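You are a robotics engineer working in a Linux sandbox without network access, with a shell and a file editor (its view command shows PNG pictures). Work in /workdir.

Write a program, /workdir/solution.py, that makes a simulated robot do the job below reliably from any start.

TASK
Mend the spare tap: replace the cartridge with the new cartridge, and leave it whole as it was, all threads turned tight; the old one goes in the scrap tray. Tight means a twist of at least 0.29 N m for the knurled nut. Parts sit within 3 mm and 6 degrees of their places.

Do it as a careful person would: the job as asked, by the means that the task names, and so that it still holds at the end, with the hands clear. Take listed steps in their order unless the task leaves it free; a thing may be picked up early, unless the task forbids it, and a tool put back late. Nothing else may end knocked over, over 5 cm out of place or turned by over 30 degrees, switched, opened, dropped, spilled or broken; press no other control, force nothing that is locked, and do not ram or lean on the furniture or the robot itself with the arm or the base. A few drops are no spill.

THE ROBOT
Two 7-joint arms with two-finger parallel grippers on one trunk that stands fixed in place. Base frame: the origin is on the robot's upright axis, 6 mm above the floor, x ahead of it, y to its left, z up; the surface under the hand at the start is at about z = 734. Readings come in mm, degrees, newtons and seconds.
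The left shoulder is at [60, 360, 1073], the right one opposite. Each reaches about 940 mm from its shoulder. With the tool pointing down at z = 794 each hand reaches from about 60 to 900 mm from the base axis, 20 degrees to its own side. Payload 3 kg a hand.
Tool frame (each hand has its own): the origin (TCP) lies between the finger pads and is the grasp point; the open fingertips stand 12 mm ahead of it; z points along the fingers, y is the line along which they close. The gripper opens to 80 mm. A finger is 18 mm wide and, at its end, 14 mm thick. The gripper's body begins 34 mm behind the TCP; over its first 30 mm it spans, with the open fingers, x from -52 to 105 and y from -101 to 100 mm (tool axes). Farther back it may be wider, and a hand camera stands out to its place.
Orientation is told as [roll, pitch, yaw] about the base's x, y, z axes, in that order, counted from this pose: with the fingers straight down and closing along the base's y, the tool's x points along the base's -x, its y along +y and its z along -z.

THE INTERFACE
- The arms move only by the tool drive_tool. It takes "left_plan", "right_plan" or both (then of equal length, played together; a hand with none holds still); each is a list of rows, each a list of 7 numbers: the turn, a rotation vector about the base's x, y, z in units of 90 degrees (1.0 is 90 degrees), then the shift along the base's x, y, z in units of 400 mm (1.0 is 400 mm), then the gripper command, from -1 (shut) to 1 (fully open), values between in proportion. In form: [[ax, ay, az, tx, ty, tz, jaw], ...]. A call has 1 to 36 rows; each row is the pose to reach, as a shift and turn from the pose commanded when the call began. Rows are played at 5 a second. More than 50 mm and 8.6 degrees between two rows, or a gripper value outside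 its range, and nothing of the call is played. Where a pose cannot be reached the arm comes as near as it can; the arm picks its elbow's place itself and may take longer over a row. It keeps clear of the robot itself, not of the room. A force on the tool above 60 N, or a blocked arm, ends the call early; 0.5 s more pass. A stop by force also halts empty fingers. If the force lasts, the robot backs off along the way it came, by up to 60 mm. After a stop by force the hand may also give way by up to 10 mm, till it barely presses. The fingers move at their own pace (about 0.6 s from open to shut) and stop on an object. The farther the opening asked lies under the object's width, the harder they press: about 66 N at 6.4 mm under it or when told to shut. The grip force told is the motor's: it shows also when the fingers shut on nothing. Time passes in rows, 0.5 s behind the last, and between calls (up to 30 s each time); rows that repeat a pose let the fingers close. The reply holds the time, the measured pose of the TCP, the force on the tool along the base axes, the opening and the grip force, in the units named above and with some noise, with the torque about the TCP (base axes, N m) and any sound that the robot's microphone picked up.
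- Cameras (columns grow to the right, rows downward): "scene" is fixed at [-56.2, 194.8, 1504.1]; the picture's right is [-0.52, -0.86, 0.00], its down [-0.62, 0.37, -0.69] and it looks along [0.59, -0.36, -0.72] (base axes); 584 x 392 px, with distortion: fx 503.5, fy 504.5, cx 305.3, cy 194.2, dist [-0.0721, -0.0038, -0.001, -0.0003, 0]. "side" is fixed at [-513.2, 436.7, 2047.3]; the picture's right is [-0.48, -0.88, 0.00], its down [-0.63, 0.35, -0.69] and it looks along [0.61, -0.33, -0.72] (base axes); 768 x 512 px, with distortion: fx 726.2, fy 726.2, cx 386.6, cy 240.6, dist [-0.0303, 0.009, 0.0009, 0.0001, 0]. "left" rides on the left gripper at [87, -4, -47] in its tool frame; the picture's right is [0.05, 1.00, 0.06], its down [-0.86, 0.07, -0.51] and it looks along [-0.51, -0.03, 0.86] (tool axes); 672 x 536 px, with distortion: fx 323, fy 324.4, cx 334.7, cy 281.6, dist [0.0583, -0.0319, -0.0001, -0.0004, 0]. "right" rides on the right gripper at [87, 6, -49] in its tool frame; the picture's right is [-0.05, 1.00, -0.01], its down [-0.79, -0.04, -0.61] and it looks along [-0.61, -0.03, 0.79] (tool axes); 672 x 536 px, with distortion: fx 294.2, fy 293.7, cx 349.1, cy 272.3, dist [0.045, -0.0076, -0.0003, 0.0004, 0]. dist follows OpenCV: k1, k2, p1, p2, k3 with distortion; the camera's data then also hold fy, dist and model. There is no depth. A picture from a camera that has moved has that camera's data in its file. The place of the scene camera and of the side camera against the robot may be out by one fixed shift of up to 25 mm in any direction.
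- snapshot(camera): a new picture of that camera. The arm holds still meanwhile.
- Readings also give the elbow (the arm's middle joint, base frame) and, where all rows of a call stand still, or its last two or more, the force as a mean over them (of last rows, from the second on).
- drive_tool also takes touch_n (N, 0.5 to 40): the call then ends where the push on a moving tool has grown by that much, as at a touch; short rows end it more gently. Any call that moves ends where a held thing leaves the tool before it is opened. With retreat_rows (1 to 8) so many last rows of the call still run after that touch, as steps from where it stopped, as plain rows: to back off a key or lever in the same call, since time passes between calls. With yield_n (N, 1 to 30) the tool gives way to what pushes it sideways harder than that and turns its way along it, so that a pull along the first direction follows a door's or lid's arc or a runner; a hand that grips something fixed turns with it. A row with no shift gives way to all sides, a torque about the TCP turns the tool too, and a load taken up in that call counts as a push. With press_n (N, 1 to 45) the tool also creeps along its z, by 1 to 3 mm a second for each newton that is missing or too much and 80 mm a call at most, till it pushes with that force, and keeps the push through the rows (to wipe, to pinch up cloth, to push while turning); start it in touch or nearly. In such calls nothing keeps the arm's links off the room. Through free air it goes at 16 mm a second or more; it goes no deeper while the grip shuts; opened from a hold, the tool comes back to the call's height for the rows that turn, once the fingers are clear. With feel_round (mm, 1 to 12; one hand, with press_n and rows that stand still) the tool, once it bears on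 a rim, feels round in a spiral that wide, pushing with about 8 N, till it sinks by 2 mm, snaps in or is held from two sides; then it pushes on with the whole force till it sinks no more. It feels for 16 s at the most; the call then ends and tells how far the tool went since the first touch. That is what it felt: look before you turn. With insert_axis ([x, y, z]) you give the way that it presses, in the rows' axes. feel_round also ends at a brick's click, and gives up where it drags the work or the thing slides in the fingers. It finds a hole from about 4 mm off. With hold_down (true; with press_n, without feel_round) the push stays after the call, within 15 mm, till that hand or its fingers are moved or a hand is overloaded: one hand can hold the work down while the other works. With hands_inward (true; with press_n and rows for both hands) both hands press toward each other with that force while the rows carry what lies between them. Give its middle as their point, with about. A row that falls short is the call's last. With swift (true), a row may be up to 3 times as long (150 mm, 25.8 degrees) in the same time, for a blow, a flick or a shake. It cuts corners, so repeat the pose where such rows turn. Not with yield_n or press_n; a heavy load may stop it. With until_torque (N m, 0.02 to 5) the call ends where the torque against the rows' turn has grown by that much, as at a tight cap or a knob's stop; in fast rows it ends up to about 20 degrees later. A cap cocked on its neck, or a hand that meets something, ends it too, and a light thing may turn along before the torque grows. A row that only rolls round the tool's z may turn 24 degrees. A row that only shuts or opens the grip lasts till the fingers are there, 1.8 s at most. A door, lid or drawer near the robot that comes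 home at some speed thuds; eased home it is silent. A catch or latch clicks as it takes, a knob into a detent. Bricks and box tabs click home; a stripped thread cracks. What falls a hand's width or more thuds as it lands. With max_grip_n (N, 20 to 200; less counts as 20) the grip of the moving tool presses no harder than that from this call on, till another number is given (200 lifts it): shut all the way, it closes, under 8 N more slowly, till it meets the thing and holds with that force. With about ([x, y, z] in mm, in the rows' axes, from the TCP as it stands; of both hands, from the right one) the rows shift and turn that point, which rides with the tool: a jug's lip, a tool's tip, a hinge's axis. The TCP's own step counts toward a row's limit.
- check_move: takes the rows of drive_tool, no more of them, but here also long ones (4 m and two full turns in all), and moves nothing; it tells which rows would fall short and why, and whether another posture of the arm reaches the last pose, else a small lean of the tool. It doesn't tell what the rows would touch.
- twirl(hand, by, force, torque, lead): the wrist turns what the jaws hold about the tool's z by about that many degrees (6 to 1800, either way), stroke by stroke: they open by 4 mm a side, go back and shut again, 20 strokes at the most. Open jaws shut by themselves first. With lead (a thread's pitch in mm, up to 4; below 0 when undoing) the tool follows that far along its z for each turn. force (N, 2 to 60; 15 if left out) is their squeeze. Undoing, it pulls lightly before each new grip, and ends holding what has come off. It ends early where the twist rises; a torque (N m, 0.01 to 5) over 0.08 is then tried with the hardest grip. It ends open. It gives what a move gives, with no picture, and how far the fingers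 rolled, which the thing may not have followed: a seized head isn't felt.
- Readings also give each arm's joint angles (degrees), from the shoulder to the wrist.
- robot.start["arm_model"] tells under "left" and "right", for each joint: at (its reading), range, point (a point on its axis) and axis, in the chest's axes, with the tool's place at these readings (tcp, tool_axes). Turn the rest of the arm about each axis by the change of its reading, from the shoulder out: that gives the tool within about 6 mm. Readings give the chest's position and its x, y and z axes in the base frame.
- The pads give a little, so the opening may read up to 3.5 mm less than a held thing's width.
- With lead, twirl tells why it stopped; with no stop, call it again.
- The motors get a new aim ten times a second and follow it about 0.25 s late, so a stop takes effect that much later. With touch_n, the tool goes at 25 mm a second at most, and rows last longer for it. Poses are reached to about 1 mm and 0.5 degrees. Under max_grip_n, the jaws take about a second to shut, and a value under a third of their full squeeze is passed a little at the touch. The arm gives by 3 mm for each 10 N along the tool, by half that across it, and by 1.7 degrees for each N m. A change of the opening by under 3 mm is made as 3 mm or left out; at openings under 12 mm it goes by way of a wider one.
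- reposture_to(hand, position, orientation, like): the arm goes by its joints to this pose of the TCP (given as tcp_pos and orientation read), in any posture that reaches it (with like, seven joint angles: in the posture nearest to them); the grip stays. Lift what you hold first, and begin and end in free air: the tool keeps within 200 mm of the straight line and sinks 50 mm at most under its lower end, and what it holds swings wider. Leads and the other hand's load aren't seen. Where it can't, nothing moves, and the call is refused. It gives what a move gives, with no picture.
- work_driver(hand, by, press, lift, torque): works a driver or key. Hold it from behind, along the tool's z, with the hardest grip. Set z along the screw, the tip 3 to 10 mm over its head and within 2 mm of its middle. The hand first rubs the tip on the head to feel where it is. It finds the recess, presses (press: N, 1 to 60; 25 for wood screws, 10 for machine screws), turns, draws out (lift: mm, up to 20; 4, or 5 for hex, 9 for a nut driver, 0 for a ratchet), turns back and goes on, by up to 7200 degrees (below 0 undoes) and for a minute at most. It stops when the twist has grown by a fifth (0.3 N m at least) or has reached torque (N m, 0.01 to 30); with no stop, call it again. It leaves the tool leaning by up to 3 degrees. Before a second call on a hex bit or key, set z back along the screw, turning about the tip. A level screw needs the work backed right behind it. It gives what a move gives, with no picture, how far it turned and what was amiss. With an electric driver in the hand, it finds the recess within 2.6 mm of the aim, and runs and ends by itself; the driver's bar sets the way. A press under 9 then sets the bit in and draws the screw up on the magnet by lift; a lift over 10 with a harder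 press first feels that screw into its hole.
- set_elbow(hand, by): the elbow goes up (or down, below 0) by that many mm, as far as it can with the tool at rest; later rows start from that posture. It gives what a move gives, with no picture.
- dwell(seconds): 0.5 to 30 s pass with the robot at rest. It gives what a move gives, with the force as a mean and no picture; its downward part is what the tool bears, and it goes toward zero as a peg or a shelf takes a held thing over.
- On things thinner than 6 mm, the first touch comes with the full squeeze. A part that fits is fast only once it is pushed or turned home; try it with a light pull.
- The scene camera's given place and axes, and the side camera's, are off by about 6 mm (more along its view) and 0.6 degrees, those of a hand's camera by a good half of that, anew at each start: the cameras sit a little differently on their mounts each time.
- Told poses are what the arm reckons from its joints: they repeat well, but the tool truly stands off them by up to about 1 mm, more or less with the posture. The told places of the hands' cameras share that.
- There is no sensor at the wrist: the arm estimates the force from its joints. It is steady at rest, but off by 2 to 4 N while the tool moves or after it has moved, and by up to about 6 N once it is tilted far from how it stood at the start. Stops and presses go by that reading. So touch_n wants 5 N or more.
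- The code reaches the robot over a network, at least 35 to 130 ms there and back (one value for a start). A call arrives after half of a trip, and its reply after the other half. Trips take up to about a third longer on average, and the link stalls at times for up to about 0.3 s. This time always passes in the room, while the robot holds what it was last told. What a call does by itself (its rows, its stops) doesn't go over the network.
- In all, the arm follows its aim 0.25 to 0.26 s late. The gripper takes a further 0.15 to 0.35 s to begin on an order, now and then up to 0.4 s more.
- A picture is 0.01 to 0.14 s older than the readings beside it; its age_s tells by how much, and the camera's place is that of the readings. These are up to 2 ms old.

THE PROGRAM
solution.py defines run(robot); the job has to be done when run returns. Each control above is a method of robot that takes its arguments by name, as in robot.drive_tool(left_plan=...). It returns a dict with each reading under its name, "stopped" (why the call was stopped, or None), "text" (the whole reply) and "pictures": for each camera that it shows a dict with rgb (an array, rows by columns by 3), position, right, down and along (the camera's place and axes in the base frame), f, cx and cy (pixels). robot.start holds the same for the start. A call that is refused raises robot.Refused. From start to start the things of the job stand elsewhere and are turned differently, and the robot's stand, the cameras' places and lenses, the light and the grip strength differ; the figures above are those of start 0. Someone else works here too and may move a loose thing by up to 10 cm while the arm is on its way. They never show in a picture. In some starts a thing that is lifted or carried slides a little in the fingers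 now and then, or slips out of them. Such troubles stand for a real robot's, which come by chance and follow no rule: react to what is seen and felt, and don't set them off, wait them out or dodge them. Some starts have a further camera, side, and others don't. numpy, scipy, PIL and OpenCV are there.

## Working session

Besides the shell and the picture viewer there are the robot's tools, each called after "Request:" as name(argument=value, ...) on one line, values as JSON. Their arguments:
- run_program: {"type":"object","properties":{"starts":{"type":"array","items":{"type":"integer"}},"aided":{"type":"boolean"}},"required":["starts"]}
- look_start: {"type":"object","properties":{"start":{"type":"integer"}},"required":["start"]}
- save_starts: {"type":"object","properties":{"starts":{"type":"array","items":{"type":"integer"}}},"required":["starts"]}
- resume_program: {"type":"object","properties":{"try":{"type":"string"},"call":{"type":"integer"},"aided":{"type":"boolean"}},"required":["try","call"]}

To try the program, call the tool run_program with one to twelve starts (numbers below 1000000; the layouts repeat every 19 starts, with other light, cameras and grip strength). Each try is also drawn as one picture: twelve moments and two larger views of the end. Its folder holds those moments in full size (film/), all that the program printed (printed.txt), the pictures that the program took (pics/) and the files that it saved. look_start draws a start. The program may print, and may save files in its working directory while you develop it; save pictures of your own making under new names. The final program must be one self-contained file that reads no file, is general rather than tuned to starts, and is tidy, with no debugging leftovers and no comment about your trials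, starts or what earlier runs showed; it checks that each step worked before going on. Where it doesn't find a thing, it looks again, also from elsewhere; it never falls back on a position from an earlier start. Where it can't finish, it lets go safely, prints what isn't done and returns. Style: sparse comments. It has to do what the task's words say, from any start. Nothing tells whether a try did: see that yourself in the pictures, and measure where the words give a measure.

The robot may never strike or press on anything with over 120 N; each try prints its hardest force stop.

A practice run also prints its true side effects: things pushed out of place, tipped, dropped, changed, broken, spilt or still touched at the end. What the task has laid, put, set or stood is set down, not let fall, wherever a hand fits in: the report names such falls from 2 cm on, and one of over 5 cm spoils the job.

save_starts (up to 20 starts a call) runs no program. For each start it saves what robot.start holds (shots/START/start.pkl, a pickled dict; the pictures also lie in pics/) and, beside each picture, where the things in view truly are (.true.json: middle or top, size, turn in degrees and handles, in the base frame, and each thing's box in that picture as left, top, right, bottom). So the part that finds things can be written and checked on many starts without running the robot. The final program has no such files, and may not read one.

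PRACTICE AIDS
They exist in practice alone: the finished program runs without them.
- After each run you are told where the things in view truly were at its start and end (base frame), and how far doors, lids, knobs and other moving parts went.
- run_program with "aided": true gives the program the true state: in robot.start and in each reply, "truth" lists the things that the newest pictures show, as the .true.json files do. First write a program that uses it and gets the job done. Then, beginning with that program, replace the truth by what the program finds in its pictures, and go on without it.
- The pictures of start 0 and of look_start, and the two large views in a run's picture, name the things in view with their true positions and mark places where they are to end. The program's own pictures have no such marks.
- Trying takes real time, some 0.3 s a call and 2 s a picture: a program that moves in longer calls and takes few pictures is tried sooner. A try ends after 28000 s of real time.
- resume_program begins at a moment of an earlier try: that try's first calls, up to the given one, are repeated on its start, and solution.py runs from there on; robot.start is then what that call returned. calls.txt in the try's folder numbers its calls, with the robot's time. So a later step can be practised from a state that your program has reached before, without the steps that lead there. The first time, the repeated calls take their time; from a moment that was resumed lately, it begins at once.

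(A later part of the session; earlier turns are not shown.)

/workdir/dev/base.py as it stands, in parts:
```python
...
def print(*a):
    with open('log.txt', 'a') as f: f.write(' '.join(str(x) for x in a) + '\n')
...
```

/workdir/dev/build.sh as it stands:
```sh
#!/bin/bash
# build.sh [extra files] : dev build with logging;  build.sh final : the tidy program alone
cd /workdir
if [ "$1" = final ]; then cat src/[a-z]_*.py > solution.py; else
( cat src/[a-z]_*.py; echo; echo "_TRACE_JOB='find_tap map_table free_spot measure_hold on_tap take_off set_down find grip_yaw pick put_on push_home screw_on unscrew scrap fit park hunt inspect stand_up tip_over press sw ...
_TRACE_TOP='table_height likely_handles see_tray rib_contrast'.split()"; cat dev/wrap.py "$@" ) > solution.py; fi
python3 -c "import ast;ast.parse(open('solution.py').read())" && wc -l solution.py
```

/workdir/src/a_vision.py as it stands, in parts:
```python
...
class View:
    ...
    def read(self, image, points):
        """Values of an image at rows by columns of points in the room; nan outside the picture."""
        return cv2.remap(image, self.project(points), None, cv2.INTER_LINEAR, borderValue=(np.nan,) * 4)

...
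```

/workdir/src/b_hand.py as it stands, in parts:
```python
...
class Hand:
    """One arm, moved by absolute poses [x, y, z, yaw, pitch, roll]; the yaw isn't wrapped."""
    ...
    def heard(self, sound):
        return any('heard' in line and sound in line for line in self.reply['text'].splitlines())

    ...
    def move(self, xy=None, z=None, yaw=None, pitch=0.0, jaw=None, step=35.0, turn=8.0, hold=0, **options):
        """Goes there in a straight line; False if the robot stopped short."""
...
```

```bash
cd /workdir && grep -E "^  |put_on|push_home|set_down|heard" runs/013_start11/log.txt | grep -vE "> (take_off|park|fit|pick|set_down|put_on)" | cut -c1-175; grep screw_on runs/013_start11/log.txt | cut -c1-130 | tail -14
```

```text
  > table_height arr(1373, 3) = 737.17 
  > likely_handles [   ] [550.0, 65.0, 737.2] = [<[495.5, -36.5, 856.0] y0.0 s0.55> <[805.2, -58.9, 844.5] y0.0 s0.15> <[543.9, 183.7, 848.6] y0.0 s0.14> <[780.4, -261.8, 849.
  > find_tap  [495.5, -36.5, 856.0] = True <[499.1, -33.9, 731.0] y4.8 s0.00> scale 0.970 mount [ 3.17  1.87  4.12 -0.11 -0.05 -0.03]
  > see_tray [   ] [499.1, -33.9, 731.0] 420 [4.800000190734863, -0.10000000149011612, -0.10000000149011612] = <[603.8, 135.7, 731.0] y13.7 s0.53> 
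  > map_table  [   ] =  
  > on_tap  handle = <[499.1, -33.9, 855.7] y4.8 s0.42> dz 0.0
46 l take_off t=81.6 p=[499.5,-33.7,900.8] o=[0.0,0.0,4.8] F=[-1.1,-1.6,-1.6] Tz=-0.15 w=38.8 g=67 heard: pop handle:[468, -36, 899] y5 t0
  > measure_hold  =  handle<[0.4, 0.1, -18.1] y-0.3 s0.42>
  > free_spot  handle = [[433.1, -171.9, 731.0] 4.80] 
  > measure_hold  =  handle<[0.4, 0.4, -18.0] y-0.2 s0.38>
52 l set_down t=92.0 p=[432.8,-172.4,748.9] o=[0.0,0.0,4.8] F=[1.5,0.4,0.6] Tz=0.12 w=38.8 g=67 stopped in row 11 (left hand): TOUCH handle:[401, -175, 747] y4 t0
  > on_tap  dome = <[499.1, -33.9, 808.2] y4.8 s0.50> dz -0.0
65 l take_off t=111.1 p=[498.9,-33.7,872.1] o=[0.0,0.0,4.8] F=[-2.5,1.2,-0.1] Tz=-0.03 w=50.8 g=67 heard: pop dome:[499, -34, 859] y5 t0
  > measure_hold  =  dome<[0.0, 0.1, -36.1] y0.0 s0.54>
  > free_spot  dome = [[640.1, 17.1, 731.0] 4.80] 
  > measure_hold  =  dome<[0.0, 0.1, -36.1] y0.0 s0.55>
71 l set_down t=121.8 p=[640.4,16.8,767.0] o=[0.0,0.0,4.8] F=[-1.4,1.4,0.9] Tz=0.07 w=50.8 g=67 stopped in row 11 (left hand): TOUCH dome:[640, 17, 754] y5 t0
  > on_tap  nut = <[499.1, -33.9, 811.9] y4.8 s0.59> dz 0.9
  > unscrew  [499.1, -33.9, 811.9] =  
  > measure_hold  =  nut<[0.5, -0.0, -27.3] y0.0 s0.50>
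  > free_spot  nut = [[523.1, -171.9, 731.0] 4.80] 
  > measure_hold  =  nut<[0.6, 0.2, -27.6] y0.0 s0.64>
134 l set_down t=248.0 p=[522.6,-172.0,758.4] o=[-0.1,-0.2,4.5] F=[0.1,0.8,2.4] Tz=0.16 w=45.6 g=66 stopped in row 10 (left hand): TOUCH nut:[523, -172, 749] y-31 t0
  > on_tap  ring = <[499.1, -33.9, 834.3] y4.8 s0.44> dz 0.5
  > measure_hold  =  ring<[0.5, 0.0, -14.4] y0.0 s0.57>
  > free_spot  ring = [[361.1, 80.1, 731.0] 4.80] 
  > measure_hold  =  ring<[0.3, 0.1, -14.0] y0.0 s0.63>
152 l set_down t=278.4 p=[361.0,79.3,745.5] o=[0.0,0.0,4.9] F=[-0.9,1.4,2.9] Tz=0.06 w=32.4 g=27 stopped in row 11 (left hand): TOUCH ring:[361, 79, 736] y5 t0
  > on_tap  old cartridge = <[499.1, -33.9, 796.3] y4.8 s0.35> dz -0.2
  > measure_hold  =  old cartridge<[0.2, 0.2, -62.0] y-0.6 s0.33>
  > see_tray [] [603.8, 135.7, 731.0] 200 [4.800000190734863, -0.10000000149011612, -0.10000000149011612] = <[604.0, 137.0, 731.0] y13.6 s0.62> 
  > see_tray [] [604.0, 137.0, 731.0] 200 [4.800000190734863, -0.10000000149011612, -0.10000000149011612] = <[604.8, 134.8, 731.0] y13.7 s0.53> 
174 l set_down t=309.6 p=[604.5,134.1,816.0] o=[-0.4,-0.1,4.5] F=[-0.7,0.4,0.8] Tz=0.2 w=8.4 g=67 old:[603, 134, 790] y4 t0
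  > measure_hold  =  old cartridge<[-0.6, 0.2, -61.8] y0.1 s0.28>
176 l set_down t=312.4 p=[604.7,133.9,798.4] o=[-0.4,-0.1,4.5] F=[-1.3,-0.3,2.3] Tz=0.11 w=8.4 g=67 stopped in row 9 (left hand): TOUCH old:[604, 134, 772] y5 t0
  > scrap  =  
  > rib_contrast  <[437.4, 75.6, 731.0] y143.7 s0.56> 0.97 [4.800000190734863, -0.10000000149011612, -0.10000000149011612] = -0.16 
  > rib_contrast  <[437.4, 76.1, 731.0] y-126.3 s0.56> 0.97 [4.800000190734863, -0.10000000149011612, -0.10000000149011612] = -0.14 
  > rib_contrast  <[436.7, 75.6, 731.0] y-36.3 s0.57> 0.97 [4.800000190734863, -0.10000000149011612, -0.10000000149011612] = 0.87 
  > find  new cartridge = <[437.1, 75.6, 731.0] y-36.3 s0.00> 
  > grip_yaw  new cartridge <[437.1, 75.6, 731.0] y-36.3 s0.00> = -36.26 
196 l put_on t=342.5 p=[436.5,75.6,949.3] o=[-0.1,0.0,-36.1] F=[-0.8,0.3,-2.8] Tz=-0.09 w=8.4 g=66 new:[436, 76, 923] y-36 t0
197 l put_on t=344.2 p=[498.3,-34.8,948.5] o=[0.0,0.3,4.9] F=[-1.6,1.3,-1.5] Tz=0.03 w=8.4 g=67 new:[498, -35, 922] y5 t0
198 l put_on t=345.6 p=[498.1,-34.4,895.4] o=[-0.1,0.2,4.7] F=[0.1,-1.4,3.6] Tz=0.16 w=8.4 g=66 new:[497, -35, 869] y5 t0
  > measure_hold  =  new cartridge<[1.0, 0.1, -64.4] y-0.2 s0.40>
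200 l put_on t=346.9 p=[498.1,-34.5,890.8] o=[-0.1,0.2,5.3] F=[1.1,0.7,0.5] Tz=0.12 w=8.4 g=67 new:[497, -35, 864] y5 t0
201 l put_on t=347.7 p=[498.1,-34.4,890.5] o=[-0.1,0.3,5.3] F=[1.1,0.7,0.6] Tz=0.1 w=8.4 g=67
202 l put_on t=350.9 p=[498.3,-34.3,860.1] o=[-0.1,-0.1,5.4] F=[-4.0,0.8,18.5] Tz=0.21 w=8.4 g=67 new:[498, -35, 834] y5 t0
  > on_tap  new cartridge = <[499.1, -33.9, 796.0] y4.8 s0.41> dz -0.5
  > find  ring = <[360.2, 80.1, 731.0] y4.9 s0.59> 
  > grip_yaw  ring <[360.2, 80.1, 731.0] y4.9 s0.59> = 4.90 
217 l put_on t=371.4 p=[360.1,79.4,898.7] o=[0.2,0.3,5.0] F=[-0.3,0.3,-1.5] Tz=-0.16 w=32.4 g=26 ring:[360, 79, 890] y5 t1
218 l put_on t=373.8 p=[498.6,-34.3,899.0] o=[0.1,0.2,5.0] F=[-0.9,-1.1,0.8] Tz=0.01 w=32.4 g=27 ring:[498, -34, 890] y5 t0
219 l put_on t=374.8 p=[498.6,-34.1,896.7] o=[0.1,0.2,5.0] F=[-0.6,0.0,0.9] Tz=0.1 w=32.4 g=26 ring:[498, -34, 888] y5 t0
  > measure_hold  =  ring<[-0.0, 0.4, -13.0] y0.0 s0.59>
221 l put_on t=376.1 p=[499.1,-34.5,890.3] o=[0.1,0.3,5.0] F=[-1.3,1.0,-0.5] Tz=0.07 w=32.4 g=26 ring:[499, -35, 881] y5 t0
222 l put_on t=376.8 p=[499.2,-34.5,890.4] o=[0.1,0.2,5.0] F=[-1.4,1.0,-0.5] Tz=0.07 w=32.4 g=26 ring:[499, -35, 882] y5 t0
223 l put_on t=380.8 p=[499.3,-34.6,846.1] o=[0.1,0.2,5.1] F=[-0.4,0.9,0.3] Tz=0.04 w=32.4 g=26 stopped in row 17 (left hand): TOUCH new:[498, -35, 834] y6 t0 ring:[499, -35, 
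  > on_tap  ring = <[499.1, -33.9, 833.1] y4.8 s0.40> dz -0.8
  > find  nut = <[523.1, -171.9, 731.0] y4.5 s0.66> 
  > grip_yaw  nut <[523.1, -171.9, 731.0] y4.5 s0.66> = 4.50 
240 l put_on t=400.2 p=[523.5,-171.8,914.1] o=[0.2,0.3,4.5] F=[-1.2,-2.1,-0.7] Tz=-0.1 w=45.2 g=67 nut:[523, -172, 902] y-31 t0
241 l put_on t=402.2 p=[499.2,-33.5,914.7] o=[0.2,0.3,31.0] F=[-1.6,-1.1,-1.0] Tz=-0.02 w=45.2 g=68 nut:[499, -34, 902] y-4 t0
242 l put_on t=403.2 p=[498.8,-34.4,913.3] o=[0.3,0.3,30.9] F=[1.1,-0.1,1.0] Tz=0.03 w=45.2 g=67 nut:[498, -35, 901] y-4 t0
  > measure_hold  =  nut<[0.2, -0.1, -30.3] y0.0 s0.67>
244 l put_on t=404.5 p=[499.5,-33.7,906.7] o=[0.3,0.3,30.9] F=[-0.6,0.1,1.7] Tz=0.08 w=45.2 g=67 nut:[499, -34, 894] y-4 t0
245 l put_on t=405.5 p=[498.7,-34.6,907.8] o=[-0.2,0.1,30.9] F=[-1.8,-1.4,0.3] Tz=-0.01 w=45.2 g=66 nut:[499, -35, 895] y-4 t0
246 l put_on t=406.4 p=[498.8,-34.3,907.8] o=[-0.1,0.1,31.4] F=[-1.2,-0.2,-0.1] Tz=-0.04 w=45.2 g=67
247 l put_on t=407.2 p=[498.8,-34.3,907.8] o=[-0.1,0.1,31.4] F=[-1.1,-0.2,-0.1] Tz=-0.03 w=45.2 g=67
248 l put_on t=412.4 p=[499.4,-34.1,845.9] o=[-0.1,0.1,31.4] F=[-0.5,-0.6,0.7] Tz=0.09 w=45.2 g=67 stopped in row 23 (left hand): TOUCH nut:[499, -34, 834] y-4 t0
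  > screw_on  =  
  > on_tap  nut = <[499.1, -33.9, 811.2] y4.8 s0.58> dz 0.3
  > find  dome = <[640.1, 16.3, 731.0] y4.8 s0.38> 
  > grip_yaw  dome <[640.1, 16.3, 731.0] y4.8 s0.38> = 4.80 
323 l put_on t=553.9 p=[640.3,17.2,922.0] o=[-0.1,-0.2,4.6] F=[0.8,-1.0,-0.1] Tz=-0.14 w=50.8 g=67 dome:[640, 17, 909] y5 t0
324 l put_on t=555.9 p=[499.2,-34.4,921.8] o=[-0.1,-0.2,4.6] F=[-0.6,-1.4,0.5] Tz=0.0 w=50.8 g=67 dome:[499, -34, 909] y5 t0
325 l put_on t=556.8 p=[499.6,-34.3,919.9] o=[-0.1,-0.2,4.6] F=[-0.2,0.9,1.7] Tz=0.1 w=50.8 g=67 dome:[499, -34, 907] y5 t0
  > measure_hold  =  dome<[-0.2, 0.0, -36.3] y0.0 s0.50>
327 l put_on t=558.1 p=[499.6,-34.4,914.4] o=[-0.1,-0.2,4.6] F=[-1.3,-0.2,3.2] Tz=0.17 w=50.8 g=67 dome:[499, -34, 902] y5 t0
328 l put_on t=558.9 p=[499.6,-34.4,914.3] o=[-0.1,-0.2,4.6] F=[-1.3,-0.1,3.2] Tz=0.18 w=50.8 g=67
329 l put_on t=564.6 p=[499.4,-34.3,844.3] o=[-0.1,-0.2,4.6] F=[-0.8,-0.6,3.0] Tz=0.16 w=50.8 g=67 heard: snap stopped in row 26 (left hand): TOUCH dome:[499, -34, 831] y5 t0
330 l push_home t=566.0 p=[499.4,-34.3,844.3] o=[-0.1,-0.1,4.6] F=[-2.1,2.1,13.1] Tz=0.16 w=50.8 g=67
331 l push_home t=567.2 p=[499.5,-34.3,844.3] o=[-0.1,0.0,4.6] F=[-7.9,5.6,23.4] Tz=0.16 w=50.8 g=67
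332 l push_home t=568.3 p=[499.5,-34.3,844.3] o=[-0.1,0.0,4.6] F=[-10.2,7.2,29.3] Tz=0.14 w=50.8 g=67
333 l push_home t=569.5 p=[499.4,-34.3,844.2] o=[-0.1,0.0,4.6] F=[-9.0,6.7,33.5] Tz=-0.03 w=50.8 g=67
334 l push_home t=570.5 p=[499.4,-34.3,844.2] o=[-0.1,0.0,4.6] F=[-11.6,9.3,38.2] Tz=-0.08 w=50.8 g=67
335 l push_home t=572.1 p=[499.4,-34.2,844.2] o=[-0.1,0.1,4.6] F=[1.0,-0.1,1.3] Tz=-0.07 w=50.8 g=67
  > push_home  = False 
  > on_tap  dome = <[499.1, -33.9, 808.1] y4.8 s0.48> dz -0.2
  > find  handle = <[433.0, -172.3, 731.0] y5.2 s0.38> 
  > grip_yaw  handle <[433.0, -172.3, 731.0] y5.2 s0.38> = 5.17 
352 l put_on t=592.2 p=[432.7,-173.0,903.1] o=[0.4,-0.1,5.1] F=[-1.6,-0.1,0.4] Tz=-0.09 w=38.8 g=67 handle:[401, -176, 902] y4 t0
353 l put_on t=594.2 p=[498.7,-34.2,903.5] o=[0.3,-0.2,5.1] F=[-1.9,-1.7,-0.1] Tz=0.04 w=38.8 g=67 handle:[467, -37, 902] y4 t0
354 l put_on t=595.2 p=[499.3,-34.3,901.6] o=[0.3,-0.2,5.1] F=[-1.0,0.0,0.5] Tz=0.08 w=38.8 g=67 handle:[467, -37, 900] y4 t0
  > measure_hold  =  handle<[-0.1, 0.3, -17.9] y-0.6 s0.41>
356 l put_on t=596.4 p=[499.1,-34.3,896.0] o=[0.3,-0.2,5.6] F=[1.1,0.3,1.6] Tz=0.15 w=38.8 g=67 handle:[467, -37, 894] y5 t0
357 l put_on t=597.2 p=[499.1,-34.3,896.1] o=[0.3,-0.2,5.6] F=[1.1,0.3,1.6] Tz=0.14 w=38.8 g=66
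358 l put_on t=599.9 p=[499.3,-34.3,874.5] o=[0.3,-0.2,5.6] F=[-0.4,1.2,1.8] Tz=0.04 w=38.8 g=67 stopped in row 10 (left hand): TOUCH handle:[467, -37, 873] y5 t0
359 l push_home t=601.5 p=[499.6,-34.2,874.4] o=[-0.1,-0.2,5.7] F=[-2.1,4.5,16.2] Tz=0.04 w=38.8 g=67 handle:[467, -38, 873] y5 t0
360 l push_home t=602.6 p=[499.6,-34.2,874.3] o=[-0.1,-0.2,5.6] F=[-4.4,4.6,22.2] Tz=0.04 w=38.8 g=66 new:[498, -35, 834] y5 t0 handle:[468, -37, 873] y5 t0
361 l push_home t=603.8 p=[499.7,-34.3,874.3] o=[-0.1,-0.2,5.7] F=[-5.3,7.6,26.5] Tz=0.05 w=38.8 g=67 handle:[468, -38, 872] y5 t0
362 l push_home t=605.0 p=[499.8,-34.4,874.1] o=[-0.2,-0.3,5.7] F=[-7.3,9.7,32.7] Tz=0.07 w=38.8 g=66
363 l push_home t=606.0 p=[500.1,-34.7,873.9] o=[-0.4,-0.4,5.6] F=[-9.4,9.3,36.5] Tz=0.05 w=38.8 g=67
364 l push_home t=607.5 p=[499.3,-34.5,874.2] o=[-0.1,0.0,5.6] F=[0.0,0.6,3.1] Tz=0.06 w=38.8 g=67 handle:[467, -38, 873] y5 t0
  > push_home  = False 
  > on_tap  handle = <[499.1, -33.9, 856.7] y4.8 s0.44> dz 1.1
292 l screw_on t=517.8 p=[498.3,-33.9,840.5] o=[0.0,-0.2,-18.8] F=[-2.6,1.9,1.4] Tz=0.35 w=45.2 g=67 nut:[499, -34, 829] y-167 t0
293 l screw_on t=518.9 p=[498.5,-33.9,840.5] o=[0.0,-0.2,-19.5] F=[-1.7,0.6,1.4] Tz=0.66 w=45.2 g=67
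294 l screw_on t=520.1 p=[498.9,-33.9,840.7] o=[0.0,-0.2,-20.8] F=[-1.0,-1.0,0.2] Tz=0.64 w=45.2 g=67
295 l screw_on t=521.3 p=[499.0,-34.0,840.8] o=[0.0,-0.2,-22.2] F=[-2.0,0.3,-1.1] Tz=0.57 w=45.2 g=67
296 l screw_on t=522.5 p=[499.0,-34.0,840.8] o=[0.0,-0.2,-23.2] F=[-0.8,0.1,-0.2] Tz=0.54 w=45.2 g=67
297 l screw_on t=523.6 p=[499.0,-34.0,840.8] o=[0.0,-0.2,-24.7] F=[-0.3,-1.6,-1.3] Tz=0.44 w=45.2 g=68
298 l screw_on t=524.8 p=[499.0,-34.0,840.8] o=[0.0,-0.2,-26.0] F=[-0.7,-1.3,0.2] Tz=0.45 w=44.8 g=67
299 l screw_on t=526.0 p=[499.0,-34.0,840.8] o=[0.0,-0.2,-27.6] F=[-1.1,0.2,-0.8] Tz=0.21 w=44.8 g=67
300 l screw_on t=527.2 p=[499.0,-34.0,840.8] o=[0.0,-0.2,-28.8] F=[0.4,-0.1,0.7] Tz=0.13 w=44.8 g=67
301 l screw_on t=528.4 p=[499.0,-34.0,840.8] o=[0.0,-0.2,-30.0] F=[0.0,-0.5,0.1] Tz=0.11 w=44.8 g=67
302 l screw_on t=529.5 p=[499.1,-34.0,840.8] o=[0.0,-0.2,-30.6] F=[0.0,-1.9,1.7] Tz=0.38 w=44.8 g=67
303 l screw_on t=530.7 p=[499.1,-34.1,840.8] o=[0.0,-0.2,-31.4] F=[0.4,-0.5,1.2] Tz=0.64 w=44.8 g=67
304 l screw_on t=531.9 p=[499.2,-34.1,840.8] o=[0.0,-0.2,-32.1] F=[-1.6,-0.1,0.6] Tz=0.93 w=44.8 g=67
  > screw_on  =  
```

```bash
cd /workdir && cat > dev/x.py <<'EOF'
def _run(robot):
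    h = Hand(robot, 'left'); h.jaw = 0
    z = h.aim[2]
    for f in (30, 38, 45, 45):
        h.move(hold=8, press_n=f); print(h.reply['text'].split('\n')[0][:200], h.read('wrist_force'), h.pos, h.heard('snap'))
    print(h.reply['text'])
    h.move(hold=2); print(h.read('wrist_force'), h.pos)
    for d in (3, 6, 9):
        h.move(z=z-d, step=2, hold=2); print(h.read('wrist_force'), h.pos, h.heard('snap'), h.reply['stopped'])
EOF
dev/build.sh dev/x.py
```

```text
1079 solution.py
```

Request:
resume_program(try="013_start11", call=358, aided=true)

```text
start 11: the program ran to its end; ended at 614 s after 8 calls; force stops 1, the hardest at 64 N; side effects: mx handle is still touched; picture: runs/014_start11/film.png
truly, at the start (base frame, mm): new cartridge middle [436.0, 76.0, 768.0], turned -134.0 degrees; cover dome middle [499.0, -34.0, 831.0], turned -86.0 degrees; mixer handle middle [467.0, -37.0, 871.0], turned -86.0 degrees; scrap top [605.0, 136.0, 735.0], turned -166.0 degrees; pink soap bottle middle [644.0, -373.0, 780.0], turned -116.0 degrees; green soap bottle middle [728.0, -398.0, 780.0], turned -30.0 degrees; palm brush middle [497.0, -382.0, 768.0], turned -64.0 degrees; pink pump head middle [581.0, -430.0, 742.0], turned -85.0 degrees; cream gift box right lid wing middle [493.0, 306.0, 732.0], turned to 0.0 degrees (shut 90.0, open 0.0); cream gift box lid middle [568.0, 377.0, 732.0], turned to -0.0 degrees (shut 90.0, open 0.0); cream gift box tuck flap middle [622.0, 318.0, 732.0], turned to -0.0 degrees (shut 90.0, open 0.0); cream gift box right back ear middle [426.0, 362.0, 732.0], turned to 0.0 degrees (shut 90.0, open 0.0); cream gift box back wall middle [511.0, 438.0, 732.0], turned to -0.0 degrees (shut 90.0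, open 0.0); scrap tray middle [605.0, 136.0, 743.0], turned -166.0 degrees; cream gift box left lid wing middle [644.0, 446.0, 732.0], turned to 0.0 degrees (shut 90.0, open 0.0); cream gift box right outer wall middle [363.0, 418.0, 732.0], turned to -0.0 degrees (shut 90.0, open 0.0)
truly, at the end (base frame, mm): new cartridge middle [498.0, -35.0, 834.0], turned -85.0 degrees; cover dome middle [499.0, -34.0, 831.0], turned -85.0 degrees; mixer handle middle [467.0, -37.0, 871.0], turned -85.0 degrees; scrap top [605.0, 136.0, 735.0], turned -166.0 degrees; scrap tray middle [605.0, 136.0, 743.0], turned -166.0 degrees; spare tap leaflet middle [816.0, -2.0, 864.0], turned -82.0 degrees; palm brush middle [497.0, -382.0, 768.0], turned -64.0 degrees; cream gift box right lid wing middle [493.0, 306.0, 732.0], turned to 0.0 degrees (shut 90.0, open 0.0); pink soap bottle middle [644.0, -373.0, 780.0], turned -116.0 degrees; cream gift box tuck flap middle [622.0, 318.0, 732.0], turned to -0.0 degrees (shut 90.0, open 0.0); pink pump head middle [581.0, -430.0, 742.0], turned -85.0 degrees; cream gift box right back ear middle [426.0, 362.0, 732.0], turned to 0.0 degrees (shut 90.0, open 0.0); cream gift box lid middle [568.0, 377.0, 732.0], turned to -0.0 degrees (shut 90.0, open 0.0); green soap bottle middle [728.0, -398.0, 780.0], turned -30.0 degrees
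truly, parts that move: cream gift box right lid wing turns from 90 (shut) to 0 (open) degrees: 0 at the start, 0 to 0 on the way, 0 at the end; cream gift box lid turns from 90 (shut) to 0 (open) degrees: -0 at the start, -0 to -0 on the way, -0 at the end; cream gift box tuck flap turns from 90 (shut) to 0 (open) degrees: -0 at the start, -0 to -0 on the way, -0 at the end; cream gift box right back ear turns from 90 (shut) to 0 (open) degrees: 0 at the start, 0 to 0 on the way, 0 at the end; cream gift box back wall turns from 90 (shut) to 0 (open) degrees: -0 at the start, -0 to -0 on the way, -0 at the end; cream gift box left lid wing turns from 90 (shut) to 0 (open) degrees: 0 at the start, 0 to 0 on the way, 0 at the end; cream gift box right outer wall turns from 90 (shut) to 0 (open) degrees: -0 at the start, -0 to -0 on the way, -0 at the end; cream gift box right wall top turns from 90 (shut) to 0 (open) degrees: 0 at the start, 0 to 0 on the way, 0 at the end
time: 602.3 [-6.2  8.  30.3] [499.9 -34.9 874.1] False
time: 604.6 [-8.6 10.5 36.6] [500.  -34.8 873.8] False
time: 607.0 [-11.9  12.7  44.3] [499.7 -34.2 871.7] True
time: 609.4 [-11.9  12.7  44.4] [499.7 -34.2 871.7] False
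time: 609.4
left_tcp_pos: [499.7, -34.2, 871.7]
left_orientation: [-0.2, -0.5, 5.6]
left_wrist_force: [-11.9, 12.7, 44.4]
left_mean force: [-11.9, 12.69, 44.28]
left_ft_torque: [0.41, -0.09, 0.05]
left_opening: 39.2
left_grasp_force: 66.7
left_joint angles: [32.1, 23.7, 9.8, 118.8, -6.8, 37.6, 52.1]
left_elbow: [222.8, 240.9, 1329.9]
right_tcp_pos: [328.7, -539.8, 1150.4]
right_orientation: [0.0, -0.1, 0.0]
right_wrist_force: [-0.1, 1.9, 0.3]
right_mean force: [-0.03, 1.89, 0.26]
right_ft_torque: [-0.14, -0.07, 0.01]
right_opening: 80.0
right_grasp_force: 0.0
right_joint angles: [-10.8, -45.7, -17.5, 145.5, -12.7, 79.1, -20.9]
right_elbow: [-112.9, -352.0, 1350.0]
left joints allow a turn about the tool's z of: [290.0, -110.0]
chest position: [-0.9, 0.5, 1073.2]
chest axes: [[1.0, 0.0, 0.001], [0.0, 1.0, -0.0004], [-0.001, 0.0004, 1.0]]
[-11.9  12.6  44.2] [499.7 -34.2 871.7]
[-14.8  14.6  50.7] [499.6 -34.2 871.7] False None
[-16.7  16.6  56.9] [499.6 -34.2 871.7] False None
[-3.1  0.4  5.2] [499.6 -34.2 871.7] False stopped in row 2 (left hand): the force on the tool passed its limit at 64 N (the readings are from after the stop); the commanded pose is now the measured one
calls 8 t 614.3 cpu 0
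```

```bash
cd /workdir && ls -la . src dev dev/t runs && cat dev/build.sh dev/wrap.py
```

```text
.:
total 88
drwxr-xr-x  9 agent agent  4096 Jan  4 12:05 .
drwxr-xr-x 22 root  root   4096 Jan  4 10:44 ..
drwxr-xr-x  3 agent agent  4096 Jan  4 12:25 dev
drwxr-xr-x  2 agent agent  4096 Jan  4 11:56 my
drwxr-xr-x  2 agent agent  4096 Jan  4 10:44 pics
drwxr-xr-x 27 agent agent  4096 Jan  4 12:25 runs
drwxr-xr-x 41 agent agent  4096 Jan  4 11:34 shots
-rw-r--r--  1 agent agent 48908 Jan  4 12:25 solution.py
drwxr-xr-x  2 agent agent  4096 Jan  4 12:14 src
drwxr-xr-x  3 agent agent  4096 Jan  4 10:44 start0

dev:
total 96
drwxr-xr-x 3 agent agent 4096 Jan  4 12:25 .
drwxr-xr-x 9 agent agent 4096 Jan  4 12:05 ..
-rw-r--r-- 1 agent agent 8313 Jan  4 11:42 a1.py
-rw-r--r-- 1 agent agent 3374 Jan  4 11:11 base.py
-rwxr-xr-x 1 agent agent  622 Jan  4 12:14 build.sh
-rw-r--r-- 1 agent agent 1171 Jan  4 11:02 e1.py
-rw-r--r-- 1 agent agent  953 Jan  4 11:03 e2.py
-rw-r--r-- 1 agent agent  619 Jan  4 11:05 e3.py
-rw-r--r-- 1 agent agent  316 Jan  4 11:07 e4.py
-rw-r--r-- 1 agent agent  590 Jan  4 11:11 e5.py
-rw-r--r-- 1 agent agent 1532 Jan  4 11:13 e6.py
-rw-r--r-- 1 agent agent 2120 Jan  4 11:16 e7.py
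-rw-r--r-- 1 agent agent  347 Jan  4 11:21 e8.py
-rwxr-xr-x 1 agent agent 1842 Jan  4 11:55 events.py
-rw-r--r-- 1 agent agent 4163 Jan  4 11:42 hand.py
-rwxr-xr-x 1 agent agent 1105 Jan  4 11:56 mont.py
drwxr-xr-x 2 agent agent 4096 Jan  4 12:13 t
-rw-r--r-- 1 agent agent 3073 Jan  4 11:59 v0.py
-rw-r--r-- 1 agent agent 4869 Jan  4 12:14 wrap.py
-rw-r--r-- 1 agent agent  449 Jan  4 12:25 x.py

dev/t:
total 52
drwxr-xr-x 2 agent agent 4096 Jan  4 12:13 .
drwxr-xr-x 3 agent agent 4096 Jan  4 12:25 ..
-rw-r--r-- 1 agent agent 2225 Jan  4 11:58 ba.py
-rw-r--r-- 1 agent agent 2153 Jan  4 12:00 cal.py
-rw-r--r-- 1 agent agent 2345 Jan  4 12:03 cloud.py
-rw-r--r-- 1 agent agent 1946 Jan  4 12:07 dims.py
-rw-r--r-- 1 agent agent 1031 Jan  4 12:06 lever.py
-rw-r--r-- 1 agent agent 1256 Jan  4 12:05 lib.py
-rw-r--r-- 1 agent agent 1044 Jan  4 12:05 parts.py
-rw-r--r-- 1 agent agent  891 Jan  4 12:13 red.py
-rw-r--r-- 1 agent agent 1105 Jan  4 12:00 scan.py
-rw-r--r-- 1 agent agent 1846 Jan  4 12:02 scan2.py
-rw-r--r-- 1 agent agent 1268 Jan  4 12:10 survey.py

runs:
total 108
drwxr-xr-x 27 agent agent 4096 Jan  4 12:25 .
drwxr-xr-x  9 agent agent 4096 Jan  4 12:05 ..
drwxr-xr-x  4 agent agent 4096 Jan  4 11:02 002_start0
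drwxr-xr-x  4 agent agent 4096 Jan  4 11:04 003_start0
drwxr-xr-x  4 agent agent 4096 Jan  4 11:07 004_start0
drwxr-xr-x  4 agent agent 4096 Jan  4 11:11 005_start0
drwxr-xr-x  4 agent agent 4096 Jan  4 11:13 006_start0
drwxr-xr-x  4 agent agent 4096 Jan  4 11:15 007_start0
drwxr-xr-x  4 agent agent 4096 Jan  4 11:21 008_start0
drwxr-xr-x  3 agent agent 4096 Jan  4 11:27 009_start0
drwxr-xr-x  4 agent agent 4096 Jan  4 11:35 011_start1
drwxr-xr-x  4 agent agent 4096 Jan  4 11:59 011_start2
drwxr-xr-x  4 agent agent 4096 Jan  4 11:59 011_start3
drwxr-xr-x  4 agent agent 4096 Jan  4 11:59 012_start1
drwxr-xr-x  4 agent agent 4096 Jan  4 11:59 012_start10
drwxr-xr-x  4 agent agent 4096 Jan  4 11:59 012_start11
drwxr-xr-x  4 agent agent 4096 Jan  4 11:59 012_start12
drwxr-xr-x  4 agent agent 4096 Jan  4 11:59 012_start13
drwxr-xr-x  4 agent agent 4096 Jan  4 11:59 012_start2
drwxr-xr-x  4 agent agent 4096 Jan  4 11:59 012_start4
drwxr-xr-x  4 agent agent 4096 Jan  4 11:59 012_start5
drwxr-xr-x  4 agent agent 4096 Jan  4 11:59 012_start6
drwxr-xr-x  4 agent agent 4096 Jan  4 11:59 012_start7
drwxr-xr-x  4 agent agent 4096 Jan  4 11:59 012_start8
drwxr-xr-x  4 agent agent 4096 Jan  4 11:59 012_start9
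drwxr-xr-x  4 agent agent 4096 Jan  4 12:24 013_start11
drwxr-xr-x  3 agent agent 4096 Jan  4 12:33 014_start11

src:
total 60
drwxr-xr-x 2 agent agent  4096 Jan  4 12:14 .
drwxr-xr-x 9 agent agent  4096 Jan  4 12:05 ..
-rw-r--r-- 1 agent agent 16619 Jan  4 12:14 a_vision.py
-rw-r--r-- 1 agent agent  4327 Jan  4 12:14 b_hand.py
-rw-r--r-- 1 agent agent 22362 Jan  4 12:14 c_job.py
#!/bin/bash
# build.sh [extra files] : dev build with logging;  build.sh final : the tidy program alone
cd /workdir
if [ "$1" = final ]; then cat src/[a-z]_*.py > solution.py; else
( cat src/[a-z]_*.py; echo; echo "_TRACE_JOB='find_tap map_table free_spot measure_hold on_tap take_off set_down find grip_yaw pick put_on push_home screw_on unscrew scrap fit park hunt inspect stand_up tip_over press switch hand_over'.split()
_TRACE_TOP='table_height likely_handles see_tray rib_contrast'.split()"; cat dev/wrap.py "$@" ) > solution.py; fi
python3 -c "import ast;ast.parse(open('solution.py').read())" && wc -l solution.py


# ---- dev instrumentation (not part of the final program)
import pickle as _pk, sys as _sys, traceback as _tb, time as _time
_NAMES = {'mixer handle': 'handle', 'cover dome': 'dome', 'knurled nut': 'nut', 'thrust ring': 'ring', 'cartridge': 'old', 'new cartridge': 'new', 'scrap tray': 'tray', 'spare tap leaflet': 'leaflet'}
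def _log(*a):
    with open('log.txt', 'a') as f: f.write(' '.join(str(x) for x in a) + '\n')
def _fmt(x):
    if isinstance(x, Pose):
        tilt = np.degrees(np.arccos(np.clip(x.rot[2, 2], -1, 1)))
        return f"<{np.round(x.pos, 1).tolist()} y{wrap(x.yaw):.1f}" + (f" t{tilt:.0f}" if tilt > 1.5 else '') + f" s{x.score:.2f}>"
    if isinstance(x, Part): return x.name
    if isinstance(x, Hand): return x.side
    if isinstance(x, np.ndarray): return str(np.round(x, 1).tolist()) if x.size < 7 else f'arr{x.shape}'
    if isinstance(x, (float, np.floating)): return f'{x:.2f}'
    if isinstance(x, (list, tuple)): return '[' + ' '.join(_fmt(y) for y in x[:4]) + ']'
    if isinstance(x, (View, Shape, Job)): return ''
    return str(x)[:40]
def _where():
    out, f = [], _sys._getframe(2)
    while f:
        if isinstance(f.f_locals.get('self'), Job) and not f.f_code.co_name.startswith(('_', '<')): out.append(f.f_code.co_name)
        f = f.f_back
    out = [n for n in out if n not in ('fly', 'look_at')]
    return out[0] if out else '-'
class _Robot:
    def __init__(s, robot):
        s.r, s.start, s.Refused, s.n, s.truth, s.last = robot, robot.start, robot.Refused, 0, {}, robot.start
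        s.note(robot.start)
    def note(s, r):
        ch = []
        for t in r.get('truth') or []:
            n = _NAMES.get(t['name'])
            if n:
                o = s.truth.get(n)
                if o is None or (o['centre'], o['yaw'], o['tilt']) != (t['centre'], t['yaw'], t['tilt']):
                    ch.append(f"{n}:{[int(v) for v in t['centre']]} y{wrap(t['yaw'] + 90):.0f} t{t['tilt']}")
                s.truth[n] = t
        return ch
    def __getattr__(s, name):
        def call(**kw):
            s.n += 1
            l = getattr(s.r, name)(**kw)
            if name == 'check_move': return l
            s.last = l
            extra = [x.replace('the force on the tool changed by as much as was asked', 'TOUCH').split('; the comm')[0][:110] for x in l['text'].split('\n') if not x.startswith(('time', 'left_', 'right_', 'chest', 'left joints', 'right joints'))]
            for h in ('left', 'right'):
                if h + '_plan' in kw or kw.get('hand') == h:
                    _log(f"{s.n} {h[0]} {_where()} t={l['time']} p={l[h+'_tcp_pos']} o={l[h+'_orientation']} F={l[h+'_wrist_force']} Tz={l[h+'_ft_torque'][2]} w={l[h+'_opening']} g={l[h+'_grasp_force']:.0f}".replace(', ', ','), *extra, *s.note(l))
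            return l
        return call
    def snapshot(s, camera):
        s.n += 1
        r = s.r.snapshot(camera=camera)
        w = _where()
        _log(s.n, 'look', w, *s.note(r))
        q = dict(r['pictures'][camera]); rgb = q.pop('rgb')
        q.update(truth=dict(s.truth), tcp=s.last.get(camera + '_tcp_pos'), ori=s.last.get(camera + '_orientation'), side=camera, png=cv2.imencode('.png', np.ascontiguousarray(rgb[..., ::-1]))[1])
        _pk.dump(q, open(f'{s.n:03d}_{w}.pkl', 'wb'))
        return r
def _trace(owner, name):
    fn = owner[name] if isinstance(owner, dict) else getattr(owner, name)
    def traced(*a, **k):
        try: r = fn(*a, **k)
        except Exception as e:
            if not getattr(e, 'told', 0):
                e.told = 1; _log('  !!', name, *map(_fmt, a), repr(e)); print('!!', _R[0].n, name, *map(_fmt, a), repr(e))
            raise
        j = a[0] if a and isinstance(a[0], Job) else None
        more = ''
        if name == 'measure_hold': more = _fmt(j.held) + _fmt(j.hold)
        if name == 'find_tap' and r: more = f'{_fmt(j.tap)} scale {j.scale:.3f} mount {np.round(j.hand.mount, 2)}'
        if name == 'on_tap' and r: more = f'dz {r.pos[2] - j.level(a[1].seat):.1f}'
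        if name == 'map_table':
            _pk.dump({k: (dict(pos=v.pos, rot=v.rot) if isinstance(v, Pose) else v) for k, v in dict(tap=j.tap, tray=j.tray, new=j.places.get(NEW), scale=j.scale, mount=j.hand.mount, neutral=j.neutral, mat=j.mat, room=j.room, cloud=j.cloud).items()}, open('state.pk', 'wb'))
        _log('  >', name, *map(_fmt, a), '=', _fmt(r) if r is not None else '', more)
        return r
    if isinstance(owner, dict): owner[name] = traced
    else: setattr(owner, name, traced)
for _n in _TRACE_JOB:
    if hasattr(Job, _n): _trace(Job, _n)
for _n in _TRACE_TOP:
    if _n in globals(): _trace(globals(), _n)
_run, _R = run, []
def run(robot):
    _R.append(_Robot(robot))
    try: _run(_R[0])
    except Exception:
        print(_tb.format_exc()[-900:])
    print('calls', _R[0].n, 't', _R[0].last['time'], 'cpu', round(_time.process_time()))
```

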